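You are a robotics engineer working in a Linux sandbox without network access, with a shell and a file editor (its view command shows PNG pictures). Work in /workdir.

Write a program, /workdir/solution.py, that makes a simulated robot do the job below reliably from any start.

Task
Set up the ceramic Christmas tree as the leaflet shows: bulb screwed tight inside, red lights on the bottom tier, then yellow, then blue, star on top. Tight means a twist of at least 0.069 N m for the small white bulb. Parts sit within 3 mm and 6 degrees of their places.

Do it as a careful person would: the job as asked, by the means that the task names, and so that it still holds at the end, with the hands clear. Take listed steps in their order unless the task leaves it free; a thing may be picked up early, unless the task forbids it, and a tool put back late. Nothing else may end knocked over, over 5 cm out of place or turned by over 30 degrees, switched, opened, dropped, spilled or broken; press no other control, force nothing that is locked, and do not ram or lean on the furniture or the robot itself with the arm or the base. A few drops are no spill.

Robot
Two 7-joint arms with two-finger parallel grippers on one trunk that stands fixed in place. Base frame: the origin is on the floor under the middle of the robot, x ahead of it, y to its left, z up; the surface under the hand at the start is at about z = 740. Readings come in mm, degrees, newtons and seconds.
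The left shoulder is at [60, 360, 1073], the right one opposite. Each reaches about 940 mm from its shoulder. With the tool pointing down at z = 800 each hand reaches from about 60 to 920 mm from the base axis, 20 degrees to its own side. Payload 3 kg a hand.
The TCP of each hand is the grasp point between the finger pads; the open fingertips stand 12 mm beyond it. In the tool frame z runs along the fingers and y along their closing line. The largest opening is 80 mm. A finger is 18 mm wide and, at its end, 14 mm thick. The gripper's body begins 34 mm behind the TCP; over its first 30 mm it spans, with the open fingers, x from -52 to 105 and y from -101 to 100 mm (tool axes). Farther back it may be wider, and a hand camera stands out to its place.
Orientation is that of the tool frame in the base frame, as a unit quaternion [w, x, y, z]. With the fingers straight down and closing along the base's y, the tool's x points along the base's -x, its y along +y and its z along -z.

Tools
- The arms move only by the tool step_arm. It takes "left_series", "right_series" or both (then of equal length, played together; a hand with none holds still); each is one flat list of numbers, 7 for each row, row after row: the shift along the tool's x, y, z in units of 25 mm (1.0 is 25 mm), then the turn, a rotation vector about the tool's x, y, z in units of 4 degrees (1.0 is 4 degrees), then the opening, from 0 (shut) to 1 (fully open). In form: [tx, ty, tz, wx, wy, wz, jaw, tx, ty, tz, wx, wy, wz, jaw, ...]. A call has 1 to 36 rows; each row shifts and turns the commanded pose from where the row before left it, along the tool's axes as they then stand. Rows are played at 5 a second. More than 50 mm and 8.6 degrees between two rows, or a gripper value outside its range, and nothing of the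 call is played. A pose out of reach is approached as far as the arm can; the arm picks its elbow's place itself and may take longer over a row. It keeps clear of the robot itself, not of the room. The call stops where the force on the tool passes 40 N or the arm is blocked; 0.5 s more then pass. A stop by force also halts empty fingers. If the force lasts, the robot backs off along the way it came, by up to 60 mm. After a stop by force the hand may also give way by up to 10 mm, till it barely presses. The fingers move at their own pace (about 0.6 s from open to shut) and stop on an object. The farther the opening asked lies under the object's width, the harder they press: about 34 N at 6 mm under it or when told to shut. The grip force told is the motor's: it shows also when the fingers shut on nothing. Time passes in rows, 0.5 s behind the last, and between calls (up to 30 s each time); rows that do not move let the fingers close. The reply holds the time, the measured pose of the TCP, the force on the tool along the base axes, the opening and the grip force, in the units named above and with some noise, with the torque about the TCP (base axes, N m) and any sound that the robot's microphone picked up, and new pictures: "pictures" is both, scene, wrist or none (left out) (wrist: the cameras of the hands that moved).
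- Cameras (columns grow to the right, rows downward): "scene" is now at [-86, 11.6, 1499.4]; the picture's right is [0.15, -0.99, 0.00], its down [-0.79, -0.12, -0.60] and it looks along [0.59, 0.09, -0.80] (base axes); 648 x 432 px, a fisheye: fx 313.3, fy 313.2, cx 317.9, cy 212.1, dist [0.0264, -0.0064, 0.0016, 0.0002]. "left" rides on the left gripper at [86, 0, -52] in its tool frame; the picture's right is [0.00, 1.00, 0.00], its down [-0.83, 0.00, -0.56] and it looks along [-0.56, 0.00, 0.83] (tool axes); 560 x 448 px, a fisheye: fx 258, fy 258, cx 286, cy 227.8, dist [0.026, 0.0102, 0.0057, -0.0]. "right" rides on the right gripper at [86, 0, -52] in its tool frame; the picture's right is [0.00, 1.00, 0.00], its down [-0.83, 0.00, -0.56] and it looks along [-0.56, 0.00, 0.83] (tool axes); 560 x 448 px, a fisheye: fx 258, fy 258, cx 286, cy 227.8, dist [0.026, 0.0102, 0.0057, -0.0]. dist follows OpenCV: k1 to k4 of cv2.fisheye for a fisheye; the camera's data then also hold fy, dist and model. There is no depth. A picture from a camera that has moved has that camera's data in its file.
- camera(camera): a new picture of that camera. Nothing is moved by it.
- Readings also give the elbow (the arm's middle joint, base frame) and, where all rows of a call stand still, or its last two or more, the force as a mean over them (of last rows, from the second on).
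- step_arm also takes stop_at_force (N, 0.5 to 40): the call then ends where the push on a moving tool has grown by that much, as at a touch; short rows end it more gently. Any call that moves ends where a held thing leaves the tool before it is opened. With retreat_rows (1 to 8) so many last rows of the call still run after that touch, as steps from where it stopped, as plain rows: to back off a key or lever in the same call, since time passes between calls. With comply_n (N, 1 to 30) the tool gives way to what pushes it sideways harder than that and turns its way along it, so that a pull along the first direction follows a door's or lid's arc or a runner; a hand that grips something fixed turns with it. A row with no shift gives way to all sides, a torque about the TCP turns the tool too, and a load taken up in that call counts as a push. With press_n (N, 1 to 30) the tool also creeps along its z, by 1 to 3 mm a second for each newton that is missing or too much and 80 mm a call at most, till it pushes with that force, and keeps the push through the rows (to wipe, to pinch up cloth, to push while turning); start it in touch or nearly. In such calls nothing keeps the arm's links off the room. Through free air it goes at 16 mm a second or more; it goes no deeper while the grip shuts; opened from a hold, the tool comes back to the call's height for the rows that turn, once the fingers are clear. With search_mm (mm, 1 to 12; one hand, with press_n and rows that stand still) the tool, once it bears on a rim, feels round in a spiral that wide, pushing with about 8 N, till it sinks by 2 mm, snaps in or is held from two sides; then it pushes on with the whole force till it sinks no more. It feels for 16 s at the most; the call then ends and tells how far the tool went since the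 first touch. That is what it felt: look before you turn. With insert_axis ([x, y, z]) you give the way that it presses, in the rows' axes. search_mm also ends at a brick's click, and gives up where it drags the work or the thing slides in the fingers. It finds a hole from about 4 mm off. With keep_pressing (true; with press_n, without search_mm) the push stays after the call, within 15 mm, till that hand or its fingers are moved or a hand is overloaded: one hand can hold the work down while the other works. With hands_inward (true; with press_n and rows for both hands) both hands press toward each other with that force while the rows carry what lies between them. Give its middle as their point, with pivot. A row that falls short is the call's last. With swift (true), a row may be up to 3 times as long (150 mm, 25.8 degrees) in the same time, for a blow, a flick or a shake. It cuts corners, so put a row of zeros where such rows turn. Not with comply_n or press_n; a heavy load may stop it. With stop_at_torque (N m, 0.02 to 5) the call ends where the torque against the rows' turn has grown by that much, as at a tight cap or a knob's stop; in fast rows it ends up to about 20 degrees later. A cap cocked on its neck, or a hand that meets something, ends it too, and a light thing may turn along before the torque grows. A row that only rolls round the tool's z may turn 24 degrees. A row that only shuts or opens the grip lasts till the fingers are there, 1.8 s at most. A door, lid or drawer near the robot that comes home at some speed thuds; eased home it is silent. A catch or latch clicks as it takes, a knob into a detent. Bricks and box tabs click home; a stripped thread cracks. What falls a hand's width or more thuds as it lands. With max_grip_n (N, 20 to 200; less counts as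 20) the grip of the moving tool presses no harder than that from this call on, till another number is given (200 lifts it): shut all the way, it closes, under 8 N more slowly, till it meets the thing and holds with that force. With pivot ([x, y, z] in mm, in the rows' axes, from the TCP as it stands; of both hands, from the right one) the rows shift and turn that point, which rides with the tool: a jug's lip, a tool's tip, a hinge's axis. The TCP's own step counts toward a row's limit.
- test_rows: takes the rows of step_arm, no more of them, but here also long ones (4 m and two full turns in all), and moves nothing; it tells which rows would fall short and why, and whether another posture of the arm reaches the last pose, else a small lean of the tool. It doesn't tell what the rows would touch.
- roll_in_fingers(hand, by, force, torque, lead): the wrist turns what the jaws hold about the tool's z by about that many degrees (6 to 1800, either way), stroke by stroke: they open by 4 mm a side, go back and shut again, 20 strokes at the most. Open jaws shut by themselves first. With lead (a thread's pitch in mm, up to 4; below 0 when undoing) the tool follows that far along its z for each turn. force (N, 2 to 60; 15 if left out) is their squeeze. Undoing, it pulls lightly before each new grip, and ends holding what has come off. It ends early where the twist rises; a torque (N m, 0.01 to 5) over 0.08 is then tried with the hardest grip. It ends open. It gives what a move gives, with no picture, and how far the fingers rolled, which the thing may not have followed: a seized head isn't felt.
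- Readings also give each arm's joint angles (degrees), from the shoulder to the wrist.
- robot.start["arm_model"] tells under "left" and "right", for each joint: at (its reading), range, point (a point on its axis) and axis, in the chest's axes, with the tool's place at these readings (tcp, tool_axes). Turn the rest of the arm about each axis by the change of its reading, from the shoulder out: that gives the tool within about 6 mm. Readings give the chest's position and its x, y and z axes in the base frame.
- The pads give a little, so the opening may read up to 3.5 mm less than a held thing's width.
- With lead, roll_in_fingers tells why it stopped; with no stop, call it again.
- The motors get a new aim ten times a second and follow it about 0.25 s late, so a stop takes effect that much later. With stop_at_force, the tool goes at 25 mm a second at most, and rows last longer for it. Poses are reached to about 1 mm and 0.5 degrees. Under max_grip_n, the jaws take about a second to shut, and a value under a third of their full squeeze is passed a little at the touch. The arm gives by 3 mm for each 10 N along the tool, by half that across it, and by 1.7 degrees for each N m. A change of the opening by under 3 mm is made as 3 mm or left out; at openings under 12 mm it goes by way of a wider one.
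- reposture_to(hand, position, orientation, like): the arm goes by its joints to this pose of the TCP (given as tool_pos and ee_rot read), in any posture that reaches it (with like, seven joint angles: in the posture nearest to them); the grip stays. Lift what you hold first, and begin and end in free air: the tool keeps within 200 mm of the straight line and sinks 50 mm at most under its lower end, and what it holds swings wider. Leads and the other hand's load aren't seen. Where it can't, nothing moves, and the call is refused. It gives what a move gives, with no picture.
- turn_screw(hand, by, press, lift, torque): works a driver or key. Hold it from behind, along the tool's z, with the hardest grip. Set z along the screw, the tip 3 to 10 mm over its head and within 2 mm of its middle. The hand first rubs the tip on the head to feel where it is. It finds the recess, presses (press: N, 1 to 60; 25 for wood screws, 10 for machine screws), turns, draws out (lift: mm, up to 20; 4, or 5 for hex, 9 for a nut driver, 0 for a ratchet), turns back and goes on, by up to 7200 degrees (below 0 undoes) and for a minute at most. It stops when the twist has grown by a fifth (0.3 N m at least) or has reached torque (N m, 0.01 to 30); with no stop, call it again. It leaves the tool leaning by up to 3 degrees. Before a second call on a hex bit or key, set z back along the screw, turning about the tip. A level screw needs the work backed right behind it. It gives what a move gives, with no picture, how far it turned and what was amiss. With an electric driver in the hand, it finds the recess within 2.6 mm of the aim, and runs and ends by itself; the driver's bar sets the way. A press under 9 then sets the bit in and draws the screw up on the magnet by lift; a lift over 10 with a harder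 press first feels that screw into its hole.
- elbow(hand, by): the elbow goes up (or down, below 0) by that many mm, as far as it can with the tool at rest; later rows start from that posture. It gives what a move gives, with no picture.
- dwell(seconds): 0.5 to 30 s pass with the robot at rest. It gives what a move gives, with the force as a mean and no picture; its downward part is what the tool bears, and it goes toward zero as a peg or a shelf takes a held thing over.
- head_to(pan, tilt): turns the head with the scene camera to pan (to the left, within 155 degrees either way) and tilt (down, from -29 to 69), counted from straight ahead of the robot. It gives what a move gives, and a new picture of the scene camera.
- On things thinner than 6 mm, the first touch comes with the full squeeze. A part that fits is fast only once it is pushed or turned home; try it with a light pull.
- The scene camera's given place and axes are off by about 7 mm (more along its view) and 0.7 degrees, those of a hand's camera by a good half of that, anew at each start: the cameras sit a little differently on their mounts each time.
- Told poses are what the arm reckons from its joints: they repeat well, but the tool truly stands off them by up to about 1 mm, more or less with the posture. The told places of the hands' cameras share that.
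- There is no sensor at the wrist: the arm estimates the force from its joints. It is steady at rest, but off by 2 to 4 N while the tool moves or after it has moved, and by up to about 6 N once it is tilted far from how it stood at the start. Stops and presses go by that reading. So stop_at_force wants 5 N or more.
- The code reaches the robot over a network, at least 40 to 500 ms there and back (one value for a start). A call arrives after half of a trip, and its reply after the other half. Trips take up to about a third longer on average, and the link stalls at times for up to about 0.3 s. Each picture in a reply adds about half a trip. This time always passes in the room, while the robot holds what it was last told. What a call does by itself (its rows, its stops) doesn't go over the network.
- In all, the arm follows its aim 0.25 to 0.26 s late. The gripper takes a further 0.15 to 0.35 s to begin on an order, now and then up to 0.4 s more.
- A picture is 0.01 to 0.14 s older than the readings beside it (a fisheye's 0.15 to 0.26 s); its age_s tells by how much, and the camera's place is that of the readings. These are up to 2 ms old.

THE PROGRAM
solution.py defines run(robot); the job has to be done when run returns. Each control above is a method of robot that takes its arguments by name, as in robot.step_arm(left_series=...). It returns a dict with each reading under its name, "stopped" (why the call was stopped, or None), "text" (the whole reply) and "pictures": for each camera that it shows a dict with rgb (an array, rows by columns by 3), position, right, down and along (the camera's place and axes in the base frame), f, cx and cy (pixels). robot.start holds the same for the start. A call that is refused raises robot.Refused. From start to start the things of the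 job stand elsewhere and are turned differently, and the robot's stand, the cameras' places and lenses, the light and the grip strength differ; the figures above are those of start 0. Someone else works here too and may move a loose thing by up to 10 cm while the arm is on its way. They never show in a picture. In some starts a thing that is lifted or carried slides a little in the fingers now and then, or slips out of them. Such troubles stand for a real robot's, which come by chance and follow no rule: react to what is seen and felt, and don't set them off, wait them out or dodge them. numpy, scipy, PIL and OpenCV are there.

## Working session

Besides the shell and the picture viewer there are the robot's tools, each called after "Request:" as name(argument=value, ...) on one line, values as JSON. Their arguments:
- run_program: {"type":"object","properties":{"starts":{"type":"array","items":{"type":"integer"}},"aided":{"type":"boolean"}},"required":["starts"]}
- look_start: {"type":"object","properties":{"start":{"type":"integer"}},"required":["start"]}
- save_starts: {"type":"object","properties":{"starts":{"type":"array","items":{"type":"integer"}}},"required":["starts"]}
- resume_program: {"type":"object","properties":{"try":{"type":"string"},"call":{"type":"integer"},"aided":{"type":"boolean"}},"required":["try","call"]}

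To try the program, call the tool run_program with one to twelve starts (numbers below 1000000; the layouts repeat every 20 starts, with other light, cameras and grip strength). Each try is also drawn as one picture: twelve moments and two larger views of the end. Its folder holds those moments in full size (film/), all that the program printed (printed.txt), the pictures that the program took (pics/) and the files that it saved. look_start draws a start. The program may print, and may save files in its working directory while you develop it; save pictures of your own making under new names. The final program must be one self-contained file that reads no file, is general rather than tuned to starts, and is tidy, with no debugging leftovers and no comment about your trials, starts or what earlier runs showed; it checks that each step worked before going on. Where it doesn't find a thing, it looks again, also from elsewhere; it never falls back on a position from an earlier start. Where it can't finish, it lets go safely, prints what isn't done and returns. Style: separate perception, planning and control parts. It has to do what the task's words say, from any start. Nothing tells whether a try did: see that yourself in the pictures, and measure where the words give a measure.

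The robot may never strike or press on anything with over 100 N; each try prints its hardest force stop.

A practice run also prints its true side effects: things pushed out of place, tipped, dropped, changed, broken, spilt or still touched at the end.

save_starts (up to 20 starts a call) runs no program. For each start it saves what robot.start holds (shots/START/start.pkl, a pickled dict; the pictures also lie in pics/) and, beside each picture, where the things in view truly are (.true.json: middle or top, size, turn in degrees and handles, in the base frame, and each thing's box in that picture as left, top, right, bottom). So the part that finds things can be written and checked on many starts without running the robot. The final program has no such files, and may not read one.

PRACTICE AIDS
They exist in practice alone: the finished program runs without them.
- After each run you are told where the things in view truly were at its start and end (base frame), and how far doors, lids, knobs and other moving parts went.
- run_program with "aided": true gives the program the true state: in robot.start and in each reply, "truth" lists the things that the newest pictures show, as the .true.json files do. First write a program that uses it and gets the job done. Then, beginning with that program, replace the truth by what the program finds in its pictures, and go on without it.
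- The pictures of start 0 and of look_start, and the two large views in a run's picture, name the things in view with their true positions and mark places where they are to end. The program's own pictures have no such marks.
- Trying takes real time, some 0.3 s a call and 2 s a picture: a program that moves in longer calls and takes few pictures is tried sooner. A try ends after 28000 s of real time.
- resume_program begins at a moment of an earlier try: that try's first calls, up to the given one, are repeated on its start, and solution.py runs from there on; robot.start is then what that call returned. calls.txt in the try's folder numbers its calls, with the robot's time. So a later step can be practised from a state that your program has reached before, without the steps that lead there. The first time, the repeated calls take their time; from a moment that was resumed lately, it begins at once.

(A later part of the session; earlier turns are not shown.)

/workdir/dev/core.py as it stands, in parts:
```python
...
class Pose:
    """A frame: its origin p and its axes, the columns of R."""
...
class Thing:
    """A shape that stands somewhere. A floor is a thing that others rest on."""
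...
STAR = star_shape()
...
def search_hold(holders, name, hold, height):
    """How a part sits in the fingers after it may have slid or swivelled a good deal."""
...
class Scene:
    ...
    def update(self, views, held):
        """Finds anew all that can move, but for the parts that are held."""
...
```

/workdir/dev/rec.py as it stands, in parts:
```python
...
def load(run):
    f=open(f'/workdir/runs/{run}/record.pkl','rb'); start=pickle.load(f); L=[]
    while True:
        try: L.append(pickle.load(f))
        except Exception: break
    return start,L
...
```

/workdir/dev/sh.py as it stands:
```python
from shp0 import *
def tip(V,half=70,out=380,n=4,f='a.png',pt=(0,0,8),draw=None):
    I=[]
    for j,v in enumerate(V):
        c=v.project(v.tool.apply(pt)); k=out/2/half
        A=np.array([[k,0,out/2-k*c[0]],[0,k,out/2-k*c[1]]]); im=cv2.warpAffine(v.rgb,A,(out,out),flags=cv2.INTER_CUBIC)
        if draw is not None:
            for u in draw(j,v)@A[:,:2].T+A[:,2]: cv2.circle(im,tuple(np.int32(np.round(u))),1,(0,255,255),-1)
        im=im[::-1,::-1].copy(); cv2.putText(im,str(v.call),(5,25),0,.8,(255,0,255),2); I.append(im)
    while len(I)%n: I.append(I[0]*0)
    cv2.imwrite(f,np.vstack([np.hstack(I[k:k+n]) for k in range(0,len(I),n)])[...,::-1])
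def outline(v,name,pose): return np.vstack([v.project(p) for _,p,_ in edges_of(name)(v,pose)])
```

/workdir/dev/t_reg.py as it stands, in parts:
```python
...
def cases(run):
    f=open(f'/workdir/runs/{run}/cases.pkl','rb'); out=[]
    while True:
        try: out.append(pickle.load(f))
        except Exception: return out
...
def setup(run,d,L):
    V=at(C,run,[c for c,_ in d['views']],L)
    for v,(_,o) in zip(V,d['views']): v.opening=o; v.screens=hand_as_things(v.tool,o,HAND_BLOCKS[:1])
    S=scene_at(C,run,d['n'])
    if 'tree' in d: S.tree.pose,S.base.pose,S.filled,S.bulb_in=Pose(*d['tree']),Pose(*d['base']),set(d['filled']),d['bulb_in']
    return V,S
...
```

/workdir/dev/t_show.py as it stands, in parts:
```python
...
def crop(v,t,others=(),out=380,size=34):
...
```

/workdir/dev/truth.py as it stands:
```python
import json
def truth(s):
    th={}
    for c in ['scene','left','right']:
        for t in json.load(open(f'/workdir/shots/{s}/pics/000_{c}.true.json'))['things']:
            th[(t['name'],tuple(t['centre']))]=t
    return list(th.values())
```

```bash
cd /workdir/dev; cat v7.py; cat devlog.py; cat rec.py; cat calls.py; cat opt.py; ls /workdir/runs | tail -20; cat build.sh
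```

```text
from t_reg import *
run='030_start57'; st,L=load(run); A={s:Arm(st,s) for s in SIDES}; print(st['arm_model']['right']['range'])
n,d=[x for x in states(run) if x[0]<=286][-1]; S=scene_of(C,d); name,p,g,hold=d['hands']['right']['load']; grip=GRIPS[name][g]
P=Planner(A,S); w=P.put('right',name,grip,Pose(*hold),0.3); print(n,w.score,w.roll,w.posture.round())
q=w.posture[None]
for pose in w.route[:4]+w.route[-1:]:
    q,c=A['right'].settle(pose.p[None],pose.R[None],q,8,0.0); print(pose.p.round(),q.round(),c.round(1))
for roll in range(0,360,15):
    ww=P.choose('right',[Way(0,roll,put_route(tool_for(S.places(name)[w.goal],roll,Pose(*hold))))],grip.opening,least=0.3)
    if ww: print(roll,round(ww.score,1),ww.posture.round())
print(L[289][2]['text'][690:1200])
import re
for r in ALLRUNS:
    LL=load(r)[1]; print(r,[i+1 for i,x in enumerate(LL) if not isinstance(x[2],str) and 'out of reach' in x[2]['text']])


# ---- development only: log
import functools, time as _time
_LOG = open("log.txt", "w"); _STATE = {"n": 0, "t": 0, "truth": []}
def _log(*a): print("%4d %5.0f" % (_STATE["n"], _STATE["t"]), *a, file=_LOG, flush=True)
def _f(x, d=1): return "(" + ",".join("%.*f" % (d, v) for v in np.ravel(x)) + ")"
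def _near(name, p):
    key = {"tree": "ceramic", "base": "base"}.get(name, name)
    c = [t for t in _STATE["truth"] if key in t["name"]]
    if not c: return ""
    t = min(c, key=lambda t: np.linalg.norm(p - t["centre"]))
    return " err%s tt%d" % (_f(p - t["centre"]), t["tilt"])
def _wrap(owner, name, before=None, after=None):
    f = getattr(owner, name) if not isinstance(owner, dict) else owner[name]
    @functools.wraps(f)
    def g(*a, **k):
        m = before(*a, **k) if before else None
        r = f(*a, **k)
        if after: after(r, m, *a, **k)
        return r
    owner.__setitem__(name, g) if isinstance(owner, dict) else setattr(owner, name, g)
def _count(r, m, s, tool, **k):
    _STATE["n"] += 1; _STATE["t"] = r.get("time", 0)
    if r.get("truth") and r.get("pictures"): _STATE["truth"] = r["truth"]
    if r["stopped"] and "as much as was asked" not in r["stopped"]: _log("   stopped:", r["stopped"][:150])
    if tool == "roll_in_fingers": _log("   roll", r.get("fingers rolled"), r.get("strokes"))
_wrap(Link, "call", after=_count)
_G = globals(); _Q = []
for _n in ("fit_thing", "fit_holes", "fit_hold", "identify"):
    _wrap(_G, _n, after=lambda r, m, *a, **k: _Q.append(r[1]))
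_wrap(_G, "fit_mount", after=lambda r, m, *a: _log("mount", _f(np.r_[CAMERA_MOUNT.step_to(r[0])], 2), "q%.2f" % r[1]))
_gi = lambda n, g: (GRIPS[n] + SPARE_GRIPS[n]).index(g)
_wrap(Crew, "take", before=lambda s, p, g: _log("TAKE", p.goal.name, p.side, "g%d" % _gi(p.goal.name, g), _f(p.goal.middle, 0), "t%.0f" % p.goal.pose.tilt, "s%.1f" % p.score))
_wrap(Crew, "insert", before=lambda s, h: _log(" INSERT"))
_wrap(Crew, "put_aside", before=lambda s, h: _log(" ASIDE"))
_wrap(Crew, "screw_bulb", before=lambda s: _log("SCREW"))
_wrap(Crew, "measure_hold", before=lambda s, h: (_log(" STATION"), h.hold)[1], after=lambda r, m, s, h: _log("   hold change", _f(np.r_[m.step_to(h.hold)]), "q%.2f" % max(_Q[-6:])))
_wrap(Crew, "carry", before=lambda s, t, w, lift, on_base=False: _log("CARRY", t.name, w.side, _f(t.pose.p, 0), _f(w.goal.p, 0), "turn%.0f" % t.pose.step_to(w.goal)[1][2]))
_wrap(Crew, "survey", before=lambda s: _log("SURVEY"), after=lambda r, m, s: _log("   tray", _f(s.scene.tray.pose.p), "tree", _f(s.scene.tree.pose.p), "base", _f(s.scene.base.pose.p), "loose", len(s.scene.loose), "filled", len(s.scene.filled)))
def _chg(tag):
    return dict(before=lambda s, t, v: t.pose, after=lambda r, m, s, t, v: _log("   " + tag, t.name, "d" + _f(t.pose.p - m.p), "t%.1f" % t.pose.tilt, "q%.2f" % _Q[-1] + _near(t.name, t.middle)))
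for _n in ("confirm", "refind", "refine"): _wrap(Scene, _n, **_chg(_n))
_wrap(Scene, "accept", after=lambda r, m, s, n, k, v: _log("   accepted", k, "q%.2f" % _Q[-1]))
_wrap(_G, "follow_hold", after=lambda r, m, v, n, hold, *a: _log("   follow", _f(r[0].p - hold.p), "q%.2f" % r[1]))
_wrap(_G, "tree_in_hand", after=lambda r, m, v, f, hold: _log("   tree in hand", _f(np.r_[hold.step_to(r)]), "q%.2f" % _Q[-1]))
_wrap(Hand, "feel", before=lambda s, *p, **k: s.reading("contact_force"), after=lambda r, m, s, *p, **k: _log("   feel short", _f(s.pose.p - p[-1].p), "dF" + _f(s.reading("contact_force") - m)))
_wrap(Hand, "grasp", after=lambda r, m, s, t, g, f: _log("   grasp w%.1f" % s.width, "off" + _f(s.hold.apply(g.height * Z) - g.pose.apply(g.height * Z)), "a%.1f" % angle_between(s.hold.axis, g.pose.axis)))
_wrap(Setback, "__init__", before=lambda s, m: _log("!! " + m, "q%.2f" % _Q[-1] if _Q else ""))

# ---- state snapshots, for resuming
import pickle as _pk, json as _json
def _pp(p): return (p.p.tolist(), p.R.tolist())
def _snap(job):
    c = job.crew; s = c.scene
    if not s: return
    d = dict(tray=_pp(s.tray.pose), leaflet=_pp(s.leaflet.pose), tree=_pp(s.tree.pose), base=_pp(s.base.pose),
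             loose=[(t.name, _pp(t.pose)) for t in s.loose], filled=sorted(int(k) for k in s.filled), bulb_in=s.bulb_in, held=s.held,
             job={k: v for k, v in vars(job).items() if isinstance(v, (bool, int, float))},
             hands={k: dict(mount=_pp(h.mount), opening=float(h.opening), load=h.load and (h.load.name, _pp(h.load.pose), _gi(h.load.name, h.grip), _pp(h.hold))) for k, h in c.hands.items()})
    with open("states.jsonl", "a") as f: f.write(_json.dumps([_STATE["n"], d]) + "\n")
def _scene_from(d):
    s = Scene.__new__(Scene)
    for n in ("tray", "leaflet", "tree", "base"): setattr(s, n, Thing(n, SHAPES[n], Pose(*d[n])))
    s.tray.floor = True
    s.table = Thing("table", TABLE, s.tray.pose.stepped(-TRAY_HEIGHT * Z), floor=True)
    s.racks = [Thing("rack", rack, s.tray.pose) for rack in RACKS]
    s.loose = [Thing(n, SHAPES[n], Pose(*p)) for n, p in d["loose"]]
    s.mishaps = []; s.filled, s.bulb_in, s.held = set(d["filled"]), d["bulb_in"], d["held"]
    return s
_wrap(Job, "step", before=_snap)
def _resume(run, n, survey=False):
    d = [d for k, d in map(_json.loads, open(f"/workdir/runs/{run}/states.jsonl")) if k == n][-1]
    model = _pk.load(open(f"/workdir/runs/{run}/record.pkl", "rb"))["arm_model"]
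    init = Job.__init__
    def new(job, robot):
        robot.start.setdefault("arm_model", model)
        init(job, robot); c = job.crew; _STATE["n"] = n
        c.scene = _scene_from(d); vars(job).update(d["job"])
        for k, h in c.hands.items():
            e = d["hands"][k]; h.mount, h.opening = Pose(*e["mount"]), e["opening"]
            if e["load"]:
                name, p, g, hold = e["load"]
                h.load, h.grip, h.hold = Thing(name, SHAPES[name], Pose(*p)), (GRIPS[name] + SPARE_GRIPS[name])[g], Pose(*hold)
        c.prepare = lambda: None
        if not survey:
            c.withdraw = lambda: vars(c).pop("withdraw"); c.survey = lambda: vars(c).pop("survey")
    Job.__init__ = new
import pickle,cv2,numpy as np,sys
sys.path.insert(0,'/workdir/dev')
np.set_printoptions(suppress=True,linewidth=200)
def unpack(r):
    if isinstance(r,str): return r
    r=dict(r); r['pictures']={k:dict(p,rgb=cv2.imdecode(p['rgb'],1)) for k,p in r['pictures'].items()}; return r
def load(run):
    f=open(f'/workdir/runs/{run}/record.pkl','rb'); start=pickle.load(f); L=[]
    while True:
        try: L.append(pickle.load(f))
        except Exception: break
    return start,L
def toolpose(C,r,h):
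    w,x,y,z=r[h+'_ee_rot']; return C.Pose(r[h+'_tool_pos'],C.Rotation.from_quat([x,y,z,w]).as_matrix())
def views(C,L,where,hand=None,mounts=None):
    out=[]
    for i,(tool,k,r,stack) in enumerate(L):
        if isinstance(r,str) or where not in stack or not r['pictures']: continue
        r=unpack(r)
        for h,p in r['pictures'].items():
            if h=='scene' or (hand and h!=hand): continue
            v=C.View(p,toolpose(C,r,h),mounts[h] if mounts else C.CAMERA_MOUNT,r[h+'_grip_width']); v.side=h; v.call=i+1; v.reply=r; out.append(v)
    return out
import glob,json
from truth import truth
RUNS=sorted(p.split('/')[-1] for p in glob.glob('/workdir/runs/01[45]_start*'))
def short(n):
    for k in('red','yellow','blue','star','bulb','base','tree'):
        if k in n: return k
    return n
def mounts_of(C,run):
    m,ds=pickle.load(open('/workdir/dev/fing2.pkl','rb'))
    return {h:C.CAMERA_MOUNT.stepped(ds[run,h][:3],ds[run,h][3:6]) for h in('left','right')}
def stnum(run): return int(run.split('start')[1])
def states(run): return [json.loads(l) for l in open(f'/workdir/runs/{run}/states.jsonl')]
def state_mounts(C,run): return {h:C.Pose(*e['mount']) for h,e in states(run)[0][1]['hands'].items()}
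def scene_of(C,d):
    s=C.Scene.__new__(C.Scene)
    for n in ("tray","leaflet","tree","base"): setattr(s,n,C.Thing(n,C.SHAPES[n],C.Pose(*d[n])))
    s.tray.floor=True
    s.table=C.Thing("table",C.TABLE,s.tray.pose.stepped(-C.TRAY_HEIGHT*C.Z),floor=True)
    s.racks=[C.Thing("rack",r,s.tray.pose) for r in C.RACKS]
    s.loose=[C.Thing(n,C.SHAPES[n],C.Pose(*p)) for n,p in d["loose"]]
    s.mishaps=[]; s.filled,s.bulb_in,s.held=set(d["filled"]),d["bulb_in"],d["held"]
    return s
def at(C,run,calls,L=None,n0=0):
    L=L or load(run)[1]; ms=state_mounts(C,run); out=[]
    for c in calls:
        r=unpack(L[c-1-n0][2])
        for h,p in r['pictures'].items():
            v=C.View(p,toolpose(C,r,h),ms[h],r[h+'_grip_width']); v.side=h; v.call=c; v.reply=r; out.append(v)
    return out
def scene_at(C,run,n): return scene_of(C,[d for k,d in states(run) if k<=n][-1])
def tr(v,key): return [t for t in v.reply['truth'] if key in t['name']]
from shp0 import *
run=sys.argv[1]; a,b=int(sys.argv[2]),int(sys.argv[3]); key=sys.argv[4] if len(sys.argv)>4 else None
st,L=load(run); ST=states(run); n0=ST[0][0] if ST[0][0]>60 else 0
for c in range(a,b+1):
    tool,k,r,stack=L[c-1-n0]
    if isinstance(r,str): print(c,tool,'REFUSED',r,k); continue
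    h=k.get('hand') or ('left' if 'left_series' in k else 'right')
    ex={x:r[x] for x in r if 'sound' in x or 'heard' in x}
    s=f"{c} {r['time']:.1f} {tool[:6]} {h[0]} {'/'.join(stack[2:5])} p{np.round(r[h+'_tool_pos'])} F{np.round(r[h+'_contact_force'],1)} w{r[h+'_grip_width']} q{np.round(r[h+'_joint angles'])} {ex or ''} {(r['stopped'] or '')[:40]}"
    if key and r['pictures']: s+=' '+str([(np.round(t['centre'],1).tolist(),t['tilt'],t['yaw']) for t in r.get('truth',[]) if key in t['name']])
    print(s)
Job.MOST_SETBACKS = 4
021_start22
022_start22
023_start22
024_start22
025_start22
026_start22
026_start38
027_start24
027_start25
027_start27
027_start28
027_start29
027_start35
027_start39
028_start50
028_start58
029_start46
029_start55
030_start57
030_start75
#!/bin/bash
# build.sh [final | extra files...]
cd /workdir/dev
cat src/*.py > core.py
if [ "$1" = final ]; then cp core.py ../solution.py; else cat core.py "$@" cases.py recorder.py > ../solution.py; fi
python3 -c "import ast;ast.parse(open('/workdir/solution.py').read())" && wc -l ../solution.py
```

```bash
cd /workdir/dev; export OMP_NUM_THREADS=1 OPENBLAS_NUM_THREADS=1; grep -E "TAKE|!!|CARRY|SURVEY|STATION|ASIDE|stopped" ../runs/030_start57/log.txt | cut -c1-130; python calls.py 030_start57 280 300 | cut -c1-260
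```

```text
  20    47 SURVEY
  44    94 TAKE bulb left g33 (561,362,761) t85 s-1.0
  55   143  ASIDE
  68   170 TAKE bulb left g0 (351,263,751) t90 s-1.5
 110   331    stopped: the twist at the wrist rose to the torque asked for
 114   338 CARRY tree left (600,203,749) (506,-14,783) turn0
 126   368 !! the fingers didn't get hold of the tree part q0.50
 130   377 SURVEY
 154   426 CARRY tree left (632,248,749) (507,-14,783) turn-40
 172   495 TAKE red left g5 (427,-302,746) t90 s-0.4
 196   546 TAKE red right g1 (621,-180,764) t0 s-3.8
 225   603 TAKE red right g7 (727,-199,764) t0 s-0.9
 250   656 TAKE red right g0 (699,-402,763) t0 s-0.3
 273   702 TAKE red right g0 (625,-306,764) t0 s-3.6
 293   743  STATION
 324   810  STATION
 327   816 !! reposture_to was refused: it found no way there; nothing moved q1.00
 358   890 TAKE yellow right g1 (715,-232,764) t0 s-0.5
 383   944  STATION
 410  1003 TAKE yellow left g0 (473,-257,764) t0 s-0.8
 438  1060 TAKE yellow right g0 (699,-171,763) t0 s-0.9
 464  1113 TAKE yellow right g1 (689,-129,763) t0 s-0.3
 489  1157 TAKE blue left g0 (611,84,767) t0 s-0.2
 512  1203 TAKE blue left g0 (690,44,767) t0 s-0.5
 539  1255 TAKE blue right g36 (740,-80,747) t91 s-0.3
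 552  1286  ASIDE
 562  1308 TAKE blue right g4 (412,-335,746) t90 s-3.0
 591  1364 TAKE star right g0 (651,-372,779) t0 s-0.3
 617  1418 SURVEY
280 715.1 step_a r call/play/feel p[ 628. -300.  776.] F[-0.5  2.   0.7] w20.8 q[ -12.   45.   28.  102.  -45.   68. -199.]  
281 716.4 step_a r call/play/move p[ 628. -300.  776.] F[-0.5  1.9  0.6] w20.8 q[ -12.   45.   28.  102.  -45.   68. -199.]  
282 718.2 step_a r call/play/set_opening p[ 628. -300.  776.] F[-0.5  1.9  0.7] w10.9 q[ -12.   45.   28.  102.  -45.   68. -199.]  
283 719.8 step_a r call/play/move p[ 627. -301.  797.] F[-1.4  1.3  1.5] w10.9 q[ -13.   43.   28.  103.  -44.   69. -200.]  
284 721.2 step_a r call/play/move p[ 627. -301.  826.] F[-1.4  1.5  0.1] w10.9 q[ -14.   40.   30.  104.  -42.   71. -202.]  
285 725.6 step_a r call/play/move p[ 591. -167.  936.] F[-0.9  0.8  0.6] w10.9 q[ -1.  11.  22. 131. -37.  30. -73.]  
286 728.1 repost r call/reposture/swing p[ 590. -168.  936.] F[-1.7  0.3  0.6] w10.9 q[-47.  29.  71. 128. -64.  46. -57.]  
287 732.1 step_a r call/play/move p[411. -70. 942.] F[-1.2 -1.4  0.3] w10.9 q[-86.  13. 118. 153. -82.  16.  86.]  
288 733.6 step_a r call/play/move p[411. -70. 942.] F[-1.5 -1.3  0.4] w10.9 q[-86.  13. 118. 153. -82.  16.  85.]  
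289 735.8 step_a r call/play/move p[417. -67. 884.] F[-1.5  0.7  0.2] w10.9 q[-101.   -9.  132.  144. -107.   -1.  120.]  
290 737.7 step_a r call/play/move p[424. -64. 866.] F[-1.7 -1.   0.8] w10.9 q[-133.  -10.  165.  142. -109.    3.  120.]  
291 739.4 step_a r call/play/feel p[426. -63. 859.] F[-1.2 -1.3  1.8] w10.9 q[-134.  -12.  165.  141. -109.    3.  120.]  
292 740.7 step_a r call/play/move p[428. -62. 856.] F[-1.1 -1.5  1.1] w10.9 q[-133.  -13.  164.  141. -108.    3.  119.]  
293 742.9 step_a r call/play/move p[411. -70. 941.] F[-1.7 -1.7 -1.5] w10.9 q[-109.    8.  141.  154.  -74.   10.   82.]  
294 744.5 step_a r call/play/move p[434. -96. 902.] F[-1.9 -0.5  0.2] w10.9 q[-102.    0.  136.  151.  -28.   20.   52.]  
295 746.8 repost r call/reposture/swing p[434. -95. 900.] F[-1.3 -1.1  0.2] w10.9 q[-62.  -1.  97. 151. -25.  19.  50.]  
296 748.5 step_a r call/play/move p[432. -84. 941.] F[-1.5 -0.1 -0.8] w10.9 q[-28. -12.  66. 148.  27.  31.  16.]  
297 750.6 step_a r call/play/move p[ 400.   -0. 1060.] F[-2.3 -1.  -1.3] w10.9 q[ -3. -22.  41. 145.  76.  49. -14.]  
298 752.6 repost r call/reposture/swing p[ 400.    0. 1060.] F[-3.3 -1.9  0. ] w10.9 q[ 28. -16.  13. 146.  68.  39. -11.]  
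299 754.7 repost l call/reposture/swing p[ 434.  279. 1122.] F[-0.2 -0.3 -0.3] w20.8 q[  7. -36.  -4. 149.  25.  62. -60.]  
300 756.7 repost l call/reposture/swing p[ 400.   64. 1088.] F[-0.7  0.9 -1.9] w20.8 q[ 28. -26.   3. 151.  60.  46. -98.]  
```

```bash
cd /workdir/dev; export OMP_NUM_THREADS=1 OPENBLAS_NUM_THREADS=1; for r in 026_start22 029_start46 030_start57 030_start75; do echo $r; grep -A14 "TAKE star" ../runs/$r/log.txt | cut -c1-120; done; cat t_reg.py; cat cases.py; python - <<'E'
from rec import *
st,L=load('030_start57'); t=L[289][2]['text']; i=t.find('out of reach'); print(t[max(0,i-200):i+300]); print(L[289][2].keys())
E
```

```text
026_start22
 563  1064 TAKE star left g0 (723,-151,779) t0 s-0.5
 567  1070    confirm star d(0.4,1.2,-0.0) t0.3 q0.43 err(0.3,0.3,-1.2) tt0
 568  1072    refind star d(-0.1,0.5,1.2) t0.5 q0.73 err(-0.1,1.0,-0.0) tt0
 570  1075    feel short (-0.2,1.0,-0.3) dF(1.0,0.6,-0.4)
 571  1076    refine star d(0.2,-1.9,-0.2) t0.4 q0.62 err(0.2,-1.0,-0.2) tt0
 572  1078    grasp w8.7 off(-2.3,-0.0,1.6) a0.2
 574  1081  INSERT
 578  1088    refind tree d(0.0,0.3,-0.3) t0.0 q1.00 err(-1.4,-0.6,1.2) tt0
 578  1088    follow (-0.4,0.1,-0.8) q0.92
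 580  1091    feel short (0.5,-0.2,0.3) dF(0.0,-1.7,-0.4)
 581  1092    follow (0.3,-0.1,-0.2) q0.90
 585  1098    accepted 12 q0.86
 586  1100 SURVEY
 610  1138    tray (678.6,209.7,749.7) tree (656.2,207.3,783.7) base (656.2,207.3,749.7) loose 0 filled 13
029_start46
 464   875 TAKE star right g0 (656,-282,779) t0 s-0.3
 473   889    confirm star d(-0.1,3.1,-0.1) t0.9 q0.56 err(0.4,3.4,-0.8) tt0
 474   891    refind star d(1.2,-1.3,-0.2) t1.3 q0.70 err(0.6,2.2,-1.0) tt0
 476   895    feel short (1.2,-0.5,1.2) dF(0.9,0.2,0.1)
 477   896    refine star d(0.0,0.0,0.0) t1.3 q0.40 err(0.6,2.2,-1.0) tt0
 478   898    grasp w8.8 off(0.6,0.0,0.5) a0.2
 480   900  INSERT
 484   907    refind tree d(0.0,0.2,-0.2) t0.0 q1.00 err(-0.3,2.4,1.8) tt0
 484   907    follow (-1.0,0.0,-0.7) q0.60
 486   910    feel short (-0.4,0.5,-0.3) dF(-1.6,-0.2,-2.8)
 487   911    follow (0.4,-0.1,-0.2) q0.62
 491   917    accepted 12 q0.72
 493   922 SURVEY
 517   958    tray (593.7,75.3,750.3) tree (494.1,101.5,784.3) base (494.1,101.5,750.3) loose 0 filled 13
030_start57
 591  1364 TAKE star right g0 (651,-372,779) t0 s-0.3
 597  1376    confirm star d(-1.0,-1.0,-0.0) t0.9 q0.50 err(-1.4,-1.2,-1.3) tt0
 598  1378    refind star d(0.8,1.7,0.9) t0.2 q0.75 err(-0.9,0.3,-0.4) tt0
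 600  1382    feel short (0.4,0.5,0.1) dF(0.4,-1.4,-0.8)
 601  1384    refine star d(0.0,0.0,0.0) t0.2 q0.45 err(-0.9,0.3,-0.4) tt0
 602  1386    grasp w8.6 off(0.4,-0.0,-0.3) a0.3
 604  1389  INSERT
 608  1399    refind tree d(-0.1,0.7,-0.2) t0.0 q1.00 err(0.7,0.4,1.0) tt0
 608  1399    follow (-0.9,-0.4,0.2) q0.90
 610  1403    feel short (-0.3,-0.8,-0.7) dF(0.3,-1.4,-1.0)
 611  1404    follow (0.4,0.1,-0.3) q0.83
 615  1412    accepted 12 q0.75
 617  1418 SURVEY
 641  1467    tray (594.2,-13.1,749.5) tree (506.0,-15.1,783.5) base (506.0,-15.1,749.5) loose 0 filled 13
030_start75
 537   988 TAKE star left g0 (639,-266,779) t0 s-0.6
 543  1002    confirm star d(-0.1,-4.4,-0.0) t0.9 q0.28 err(-0.3,-5.6,-1.4) tt0
 544  1004    refind star d(0.5,-3.6,1.4) t0.2 q0.57 err(-0.3,-9.1,-0.0) tt0
 546  1007    feel short (0.2,0.1,0.6) dF(-1.3,1.0,0.1)
 547  1008    refine star d(0.0,0.0,0.0) t0.2 q0.37 err(-0.3,-9.1,-0.0) tt0
 548  1010    grasp w8.7 off(0.1,0.0,0.6) a0.1
 550  1012  INSERT
 555  1020    refind tree d(-0.5,-0.8,-0.1) t0.0 q1.00 err(0.9,-1.0,0.5) tt0
 555  1020    follow (1.1,0.0,1.7) q0.73
 557  1023    feel short (0.5,0.2,5.8) dF(0.0,0.7,0.0)
 559  1026  STATION
 573  1053    hold change (-8.0,-0.2,2.4,0.1,0.2,0.1) q0.47
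 576  1061    refind tree d(-0.3,0.1,-0.1) t0.0 q1.00 err(0.6,-0.9,0.5) tt0
 576  1061    follow (-1.0,0.1,1.0) q0.57
 578  1064    feel short (-0.1,-0.3,-0.9) dF(1.1,-0.6,1.1)
"""t_reg.py names kinds runs... : reruns noted perception calls with the current code."""
from sh import *
import os,time
def cases(run):
    f=open(f'/workdir/runs/{run}/cases.pkl','rb'); out=[]
    while True:
        try: out.append(pickle.load(f))
        except Exception: return out
ALLRUNS=sorted(p.split('/')[-2] for p in glob.glob('/workdir/runs/*/cases.pkl'))
Q=[]
def spy():
    for n in('fit_thing','fit_holes','fit_hold','identify'):
        def mk(f):
            def g(*a,**k): r=f(*a,**k); Q.append(r[1]); return r
            return g
        setattr(C,n,mk(getattr(C,n)))
def setup(run,d,L):
    V=at(C,run,[c for c,_ in d['views']],L)
    for v,(_,o) in zip(V,d['views']): v.opening=o; v.screens=hand_as_things(v.tool,o,HAND_BLOCKS[:1])
    S=scene_at(C,run,d['n'])
    if 'tree' in d: S.tree.pose,S.base.pose,S.filled,S.bulb_in=Pose(*d['tree']),Pose(*d['base']),set(d['filled']),d['bulb_in']
    return V,S
def err(v,t):
    T=[x for x in v.reply.get('truth',[]) if {'tree':'ceramic'}.get(t.name,t.name) in x['name']]
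    if not T: return np.full(3,np.nan),-1
    x=min(T,key=lambda x:np.linalg.norm(t.middle-x['centre'])); return t.middle-x['centre'],x['tilt']
def one(run,d,L):
    V,S=setup(run,d,L); k,n=d['kind'],d['name']; fail=''; Q.append(-1)
    try:
        if k in('confirm','refind','refine'):
            t={'tree':S.tree,'base':S.base}.get(n) or Thing(n,SHAPES[n],None); t.pose=Pose(*d['prior']); getattr(S,k)(t,V)
        elif k=='accept': t=Thing(n,SHAPES[n],seat(S.tree,d['hole']) if n!='bulb' else S.base.pose); S.accept(n,d['hole'],V)
        elif k=='follow_hold':
            h,q=C.follow_hold(V,n,Pose(*d['prior']),d['height'],[Thing('hole',HOLE,Pose(*p)) for p in d['hole']]); Q.append(q); t=Thing(n,SHAPES[n],V[-1].tool@h)
            fail='slid%.1f'%np.linalg.norm(h.p-d['prior'][0])*bool(np.linalg.norm(h.p-d['prior'][0])>2.5)+' hole'*bool(d['hole'])
        else:
            H={}
            for own,o in zip(V[::2],V[1::2]): o.screens+=own.screens; H.update({own:own.tool,o:own.tool})
            t=Thing(n,SHAPES[n],V[-2].tool@Pose(*d['prior'])); t.pose=V[-2].tool@C.search_hold(H,n,Pose(*d['prior']),d['height'])
    except Setback as e: fail='FAIL'
    e,tt=err(V[-1],t); return dict(run=run,n=d['n'],kind=k,name=n,q=Q[-1],e=e,tilt=t.pose.tilt,tt=tt,fail=fail,V=V,t=t)
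def line(r): return '%s %d %s %s q%.2f e%s t%.0f/%d %s'%(r['run'][1:3]+'_'+r['run'][9:],r['n'],r['kind'],r['name'],r['q'],r['e'].round(1),r['tilt'],r['tt'],r['fail'])
def sweep(names,kinds,runs):
    R=[]
    for run in runs or ALLRUNS:
        L=load(run)[1]
        for d in cases(run):
            if (names=='all' or d['name'] in names) and (kinds=='all' or d['kind'] in kinds.split(',')): r=one(run,d,L); r.pop('V'); R.append(r)
    return R
def report(R,limit=2.5):
    for key in sorted({(r['name'],r['kind']) for r in R}):
        g=[r for r in R if (r['name'],r['kind'])==key]; q=np.array([r['q'] for r in g]); e=np.array([np.linalg.norm(r['e']) for r in g])
        print('%-7s%-12s n%3d q min %.2f 10%% %.2f med %.2f | e med %.2f 90%% %.2f max %.1f | fail %d'%(*key,len(g),q.min(),np.percentile(q,10),np.median(q),np.nanmedian(e),np.nanpercentile(e,90),np.nanmax(e),sum(r['fail']=='FAIL' for r in g)))
    if limit:
        for r in R:
            if r['fail']=='FAIL' or 0<=r['q']<0.55 or (r['kind']=='refind' and np.linalg.norm(r['e'])>limit): print('   ',line(r))
if __name__=='__main__':
    spy(); report(sweep(sys.argv[1],sys.argv[2],sys.argv[3:]))

# ---- development only: notes the perception calls
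def _note_cases(G, count, path):
    import pickle, functools
    f = open(path, "wb")
    pp = lambda p: (p.p.copy(), p.R.copy())
    vv = lambda views: [(v.call, v.opening) for v in views]
    def wrap(owner, name, describe):
        g = owner[name] if isinstance(owner, dict) else getattr(owner, name)
        @functools.wraps(g)
        def h(*a, **k):
            pickle.dump(dict(describe(*a, **k), kind=name, n=count()), f); f.flush()
            return g(*a, **k)
        owner.__setitem__(name, h) if isinstance(owner, dict) else setattr(owner, name, h)
    look = G["Hand"].look
    def tagged(*a, **k):
        v = look(*a, **k); v.call = count(); return v
    G["Hand"].look = tagged
    state = lambda s: dict(filled=set(s.filled), tree=pp(s.tree.pose), base=pp(s.base.pose), bulb_in=s.bulb_in)
    for k in ("confirm", "refind", "refine"):
        wrap(G["Scene"], k, lambda s, t, views: dict(state(s), name=t.name, views=vv(views), prior=pp(t.pose)))
    wrap(G["Scene"], "accept", lambda s, name, hole, views: dict(state(s), name=name, hole=hole, views=vv(views)))
    wrap(G, "follow_hold", lambda views, name, hold, height, others=(): dict(name=name, views=vv(views), prior=pp(hold), height=height, hole=[pp(o.pose) for o in others]))
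    wrap(G, "search_hold", lambda holders, name, hold, height: dict(name=name, views=vv(holders), prior=pp(hold), height=height))
ht_ft_torque: [0.18, -0.21, 0.16]
right_grip_width: 10.9
right_finger_force: 21.5
right_joint angles: [-133.4, -10.5, 164.7, 142.1, -109.1, 3.1, 119.8]
right_elbow: [169.0, -276.0, 1368.9]
right hand out of reach, approached as far as the arm can: row 3 (row 3: joint 3, 7 at its end (1 is at the shoulder); short by 12.0 mm and 1.0 degrees)
right joints allow a turn about the tool's z of: [0.0, -360.0]
chest position: [-0.0, -0.0, 1073.1]
chest axes: [[1.0, 0.0, 0.0001], [0.0, 1.0, 0.0], [-0.0001
dict_keys(['stopped', 'text', 'time', 'left_tool_pos', 'left_ee_rot', 'left_contact_force', 'left_ft_torque', 'left_grip_width', 'left_finger_force', 'left_joint angles', 'left_elbow', 'right_tool_pos', 'right_ee_rot', 'right_contact_force', 'right_ft_torque', 'right_grip_width', 'right_finger_force', 'right_joint angles', 'right_elbow', 'right hand out of reach, approached as far as the arm can', "right joints allow a turn about the tool's z of", 'chest position', 'chest axes', 'head pan, tilt', 'truth', 'pictures'])
```

```bash
cd /workdir/dev; export OMP_NUM_THREADS=1 OPENBLAS_NUM_THREADS=1; cat t_show.py; cat sh.py shp0.py; python t_reg.py star all
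```

```text
"""t_show.py run:n[:kind] ... : draws the last view of these cases"""
from t_reg import *
spy(); I=[]
def crop(v,t,others=(),out=380,size=34):
    c=v.project(t.middle); half=max(size,0.75*np.ptp(t.points(),axis=0).max())*258/np.linalg.norm(v.camera.p-t.middle); k=out/2/half
    A=np.array([[k,0,out/2-k*c[0]],[0,k,out/2-k*c[1]]]); im=cv2.warpAffine(v.rgb,A,(out,out),flags=cv2.INTER_CUBIC)
    im=np.uint8(255*(im/255.)**0.75)
    for f,p,nn in edges_of(t.name,others)(v,t.pose):
        if len(p):
            found,sh=v.trace(f,p,nn,2)
            for u,w,s in zip(v.project(p)@A[:,:2].T+A[:,2],found@A[:,:2].T+A[:,2],sh):
                cv2.circle(im,tuple(np.int32(np.round(u))),2,(0,255,255) if s>0.3 and np.linalg.norm(u-w)<1.25*k else (255,0,255),-1)
    return im[::-1,::-1].copy()
if __name__=='__main__':
  for a in sys.argv[1:]:
    run,n,*kind=a.split(':'); run='0%s_start%s'%tuple(run.split('_')); L=load(run)[1]
    d=[d for d in cases(run) if d['n']==int(n) and (not kind or d['kind']==kind[0])][-1]; r=one(run,d,L); print(line(r))
    im=crop(r['V'][-1],r['t'],[Thing('hole',HOLE,Pose(*p)) for p in d['hole']] if isinstance(d.get('hole'),list) else ()); cv2.putText(im,a,(5,25),0,.7,(255,255,255),2); I.append(im)
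  n=min(4,len(I))
  while len(I)%n: I.append(I[0]*0)
  cv2.imwrite('a.png',np.vstack([np.hstack(I[k:k+n]) for k in range(0,len(I),n)])[...,::-1])
from shp0 import *
def tip(V,half=70,out=380,n=4,f='a.png',pt=(0,0,8),draw=None):
    I=[]
    for j,v in enumerate(V):
        c=v.project(v.tool.apply(pt)); k=out/2/half
        A=np.array([[k,0,out/2-k*c[0]],[0,k,out/2-k*c[1]]]); im=cv2.warpAffine(v.rgb,A,(out,out),flags=cv2.INTER_CUBIC)
        if draw is not None:
            for u in draw(j,v)@A[:,:2].T+A[:,2]: cv2.circle(im,tuple(np.int32(np.round(u))),1,(0,255,255),-1)
        im=im[::-1,::-1].copy(); cv2.putText(im,str(v.call),(5,25),0,.8,(255,0,255),2); I.append(im)
    while len(I)%n: I.append(I[0]*0)
    cv2.imwrite(f,np.vstack([np.hstack(I[k:k+n]) for k in range(0,len(I),n)])[...,::-1])
def outline(v,name,pose): return np.vstack([v.project(p) for _,p,_ in edges_of(name)(v,pose)])
from t_surv import *
BA=pickle.load(open('ba2.pkl','rb'))
def old(run,st,tag=None):
    out=[]
    for p in pickle.load(open(f'/workdir/runs/{run}/shots.pkl','rb')):
        if p['cam']=='scene' or (tag is not None and p['tag']!=tag): continue
        h=p['cam']; d=BA[st,h][0]; v=View(p,toolpose(C,p['state'],h),CAMERA_MOUNT.stepped(d[:3],d[3:]),p['state'][h+'_grip_width']); v.tag=p['tag']; v.side=h; out.append(v)
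    return out
def crops(V,things,size=60,out=420,n=4,f='a.png'):
    I=[]
    for v,t in zip(V,things if isinstance(things,list) else [things]*len(V)):
        c=v.project(t.middle); half=size*258/np.linalg.norm(v.camera.p-t.middle); k=out/2/half
        A=np.array([[k,0,out/2-k*c[0]],[0,k,out/2-k*c[1]]]); im=cv2.warpAffine(v.rgb,A,(out,out),flags=cv2.INTER_CUBIC)
        P=v.project(t.pose.apply(HOLES)) if t.name=='holes' else np.vstack([v.project(p) for _,p,_ in edges_of(t.name)(v,t.pose)])
        for u in P@A[:,:2].T+A[:,2]: cv2.circle(im,tuple(np.int32(np.round(u))),1,(255,0,255) if t.name!='red' else (0,255,255),-1)
        I.append(im[::-1,::-1])
    while len(I)%n: I.append(I[0]*0)
    cv2.imwrite(f,np.vstack([np.hstack(I[k:k+n]) for k in range(0,len(I),n)])[...,::-1])
if __name__=='__main__':
    V=old('013_start0',0); print([(v.tag,v.side[0]) for v in V])
    V=[v for v in V if v.tag=='base']+old('006_start0',0)[5:6]
    t=Thing('base',BASE,Pose((552,-7,749))); t.pose,q=fit_thing(V[:-1],t,(2,2,.01,.01,.01,.01)); print(t.pose.p,q)
    crops(V,t,75,540,3)
star   accept       n  5 q min 0.71 10% 0.71 med 0.73 | e med 0.98 90% 1.24 max 1.3 | fail 0
star   confirm      n 10 q min 0.28 10% 0.43 med 0.66 | e med 3.48 90% 6.04 max 8.6 | fail 0
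star   follow_hold  n 11 q min 0.47 10% 0.57 med 0.69 | e med 1.12 90% 1.63 max 8.1 | fail 0
star   refind       n 10 q min 0.57 10% 0.67 med 0.72 | e med 2.09 90% 3.33 max 9.1 | fail 0
star   refine       n 10 q min 0.29 10% 0.33 med 0.39 | e med 1.97 90% 3.16 max 9.1 | fail 0
star   search_hold  n  1 q min 0.46 10% 0.46 med 0.46 | e med 1.06 90% 1.06 max 1.1 | fail 0
    26_22 567 confirm star q0.45 e[ 0.6 -2.7 -1.2] t1/0 
    26_22 571 refine star q0.50 e[ 0.2 -1.7 -0.4] t1/0 
    28_50 547 refind star q0.74 e[-1.6  2.1 -0.5] t2/0 
    28_50 550 refine star q0.39 e[-1.3  0.8 -0.2] t1/0 
    28_50 623 refine star q0.29 e[-1.4  1.5 -0.4] t2/0 
    28_50 659 refine star q0.34 e[-1.3  1.  -0.4] t1/0 
    28_50 732 refine star q0.42 e[-0.8  0.2 -0.5] t0/0 
    28_50 805 refine star q0.33 e[-1.5  1.8 -0.6] t1/0 
    29_46 477 refine star q0.40 e[ 0.6  2.2 -1. ] t1/0 
    30_57 598 confirm star q0.50 e[-1.4 -1.2 -1.3] t1/0 
    30_57 602 refine star q0.45 e[-0.9  0.3 -0.4] t0/0 
    30_75 543 confirm star q0.28 e[-0.3 -5.6 -1.4] t1/0 
    30_75 544 refind star q0.57 e[-0.3 -9.1 -0. ] t0/0 
    30_75 547 refine star q0.37 e[-0.3 -9.1 -0. ] t0/0 
    30_75 573 search_hold star q0.46 e[-1.  -0.1 -0.4] t52/52 
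    30_75 579 follow_hold star q0.47 e[-0.5 -0.5 -0.1] t1/3  hole
```

```bash
cd /workdir/dev; export OMP_NUM_THREADS=1 OPENBLAS_NUM_THREADS=1; python t_show.py 30_75:543 30_75:544 30_75:547 30_75:555:follow_hold 29_46:473 29_46:474 29_46:477 29_46:484:follow_hold 26_22:567 26_22:568 26_22:571 26_22:585
```

```text
30_75 543 confirm star q0.28 e[-0.3 -5.6 -1.4] t1/0 
30_75 544 refind star q0.57 e[-0.3 -9.1 -0. ] t0/0 
30_75 547 refine star q0.37 e[-0.3 -9.1 -0. ] t0/0 
30_75 555 follow_hold star q0.73 e[ 1.7 -7.8 -1.7] t1/0 
29_46 473 confirm star q0.56 e[ 0.4  3.4 -0.8] t1/0 
29_46 474 refind star q0.70 e[ 0.6  2.2 -1. ] t1/0 
29_46 477 refine star q0.40 e[ 0.6  2.2 -1. ] t1/0 
29_46 484 follow_hold star q0.60 e[-1.4 -0.3  0.4] t1/0 
26_22 567 confirm star q0.45 e[ 0.6 -2.7 -1.2] t1/0 
26_22 568 refind star q0.68 e[-0.2  0.8  0.2] t0/0 
26_22 571 refine star q0.50 e[ 0.2 -1.7 -0.4] t1/0 
26_22 585 accept star q0.91 e[-0.4  0.4  0.4] t0/0 
```

View /workdir/dev/a.png

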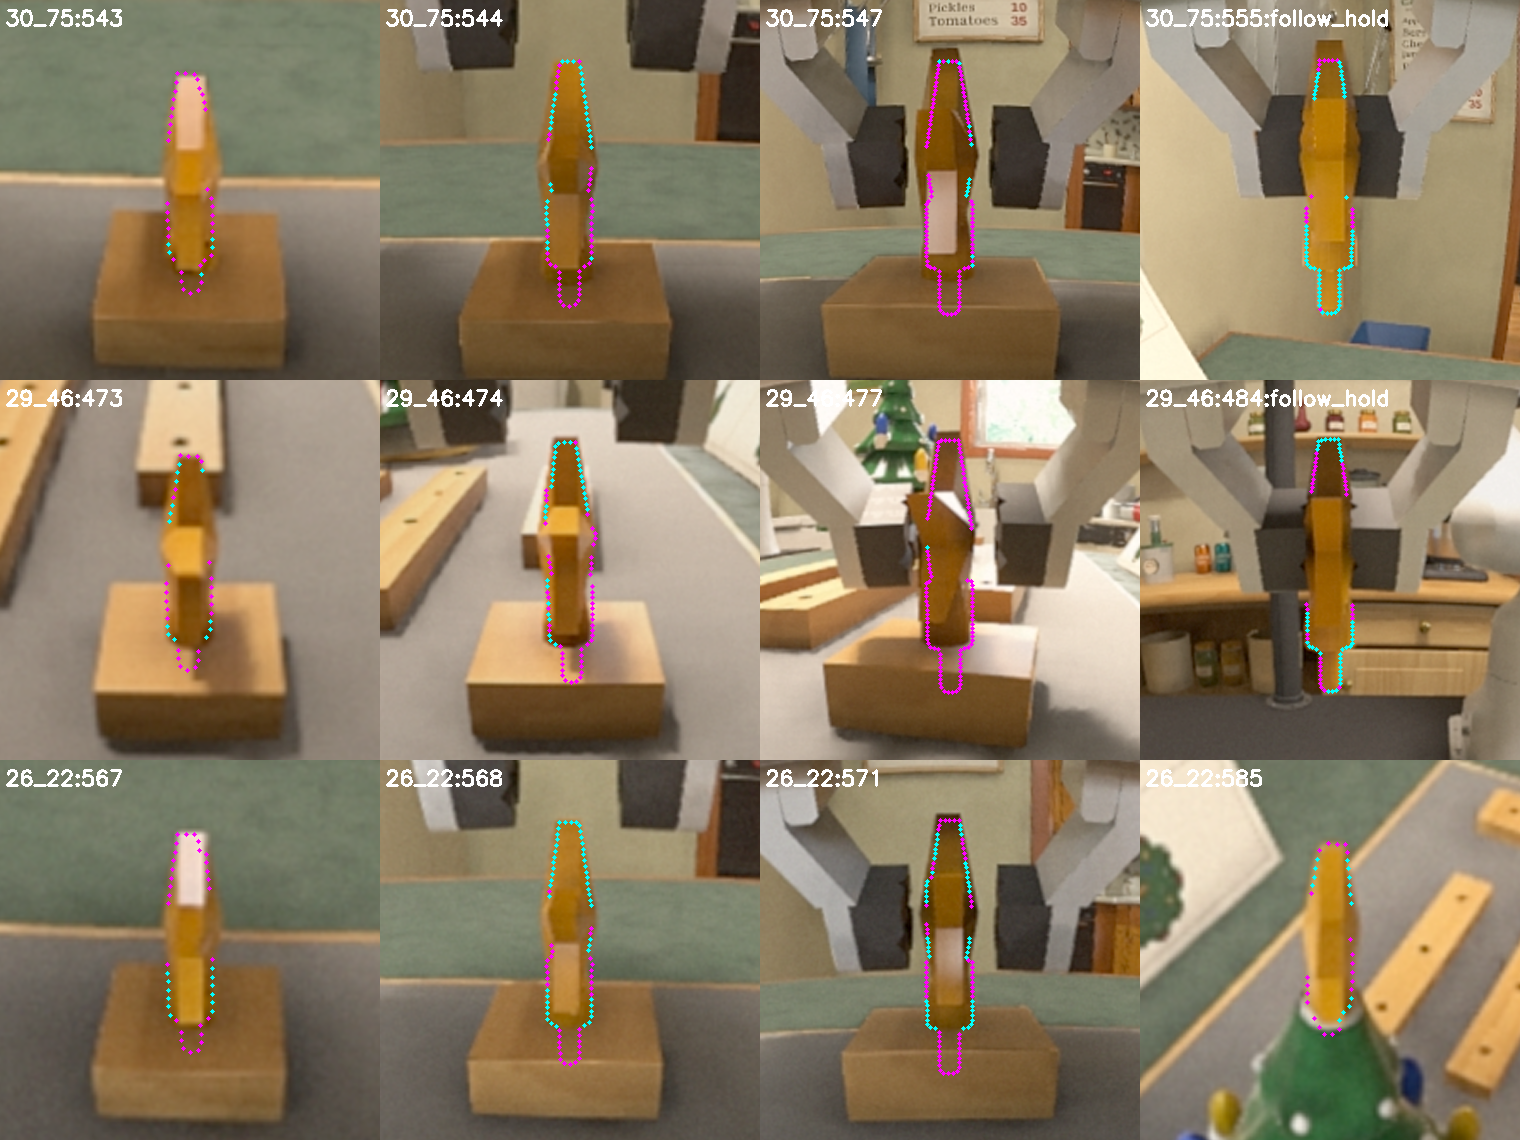

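```bash
cd /workdir/dev; export OMP_NUM_THREADS=1 OPENBLAS_NUM_THREADS=1; cat > s1.py <<'E'
from t_show import *
run='030_start75'; L=load(run)[1]
d=[d for d in cases(run) if d['kind']=='search_hold' and d['name']=='star'][-1]
V,S=setup(run,d,L)
I=[]
H={}
for own,o in zip(V[::2],V[1::2]): o.screens+=own.screens; H.update({own:own.tool,o:own.tool})
hold=C.search_hold(H,'star',Pose(*d['prior']),d['height'])
for v in V:
    t=Thing('star',STAR,H[v]@hold); I.append(crop(v,t,out=700,size=30))
    print([ (x['centre'],x['size'],x['yaw'],x['tilt']) for x in tr(v,'star')])
cv2.imwrite('a.png',np.vstack([np.hstack(I[:2]),np.hstack(I[2:])])[...,::-1])
E
python s1.py; ls -la /workdir/runs/030_start75/ /workdir/runs/030_start75/film | head -50
```

```text
[([391.0, -4.0, 1057.0], [40.0, 10.0, 56.0], -23.0, 52)]
[([391.0, -4.0, 1057.0], [40.0, 10.0, 56.0], -23.0, 52)]
[([411.0, -3.0, 1057.0], [40.0, 10.0, 56.0], -157.0, 52)]
[([411.0, -3.0, 1057.0], [40.0, 10.0, 56.0], -157.0, 52)]
/workdir/runs/030_start75/:
total 71392
drwxr-xr-x  4 agent agent     4096 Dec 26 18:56 .
drwxr-xr-x 58 agent agent     4096 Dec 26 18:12 ..
-rw-r--r--  1 agent agent    13233 Jan  1  1970 calls.txt
-rw-r--r--  1 agent agent    77448 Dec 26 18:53 cases.pkl
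drwxr-xr-x  2 agent agent     4096 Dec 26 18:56 film
-rw-r--r--  1 agent agent  1603260 Jan  1  1970 film.png
-rw-r--r--  1 agent agent    12659 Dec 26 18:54 log.txt
drwxr-xr-x  2 agent agent    20480 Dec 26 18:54 pics
-rw-r--r--  1 agent agent       67 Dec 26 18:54 printed.txt
-rw-r--r--  1 agent agent 71080535 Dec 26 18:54 record.pkl
-rw-r--r--  1 agent agent   109652 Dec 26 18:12 solution.py
-rw-r--r--  1 agent agent   143208 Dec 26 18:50 states.jsonl

/workdir/runs/030_start75/film:
total 3264
drwxr-xr-x 2 agent agent   4096 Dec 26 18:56 .
drwxr-xr-x 4 agent agent   4096 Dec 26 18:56 ..
-rw-r--r-- 1 agent agent 288222 Jan  1  1970 00_0s.png
-rw-r--r-- 1 agent agent 275159 Jan  1  1970 01_37s.png
-rw-r--r-- 1 agent agent 273951 Jan  1  1970 02_60s.png
-rw-r--r-- 1 agent agent 271774 Jan  1  1970 03_123s.png
-rw-r--r-- 1 agent agent 272032 Jan  1  1970 04_172s.png
-rw-r--r-- 1 agent agent 273881 Jan  1  1970 05_271s.png
-rw-r--r-- 1 agent agent 272433 Jan  1  1970 06_376s.png
-rw-r--r-- 1 agent agent 279655 Jan  1  1970 07_467s.png
-rw-r--r-- 1 agent agent 270741 Jan  1  1970 08_643s.png
-rw-r--r-- 1 agent agent 269452 Jan  1  1970 09_881s.png
-rw-r--r-- 1 agent agent 272704 Jan  1  1970 10_978s.png
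-rw-r--r-- 1 agent agent 290526 Jan  1  1970 11_1109s.png
```

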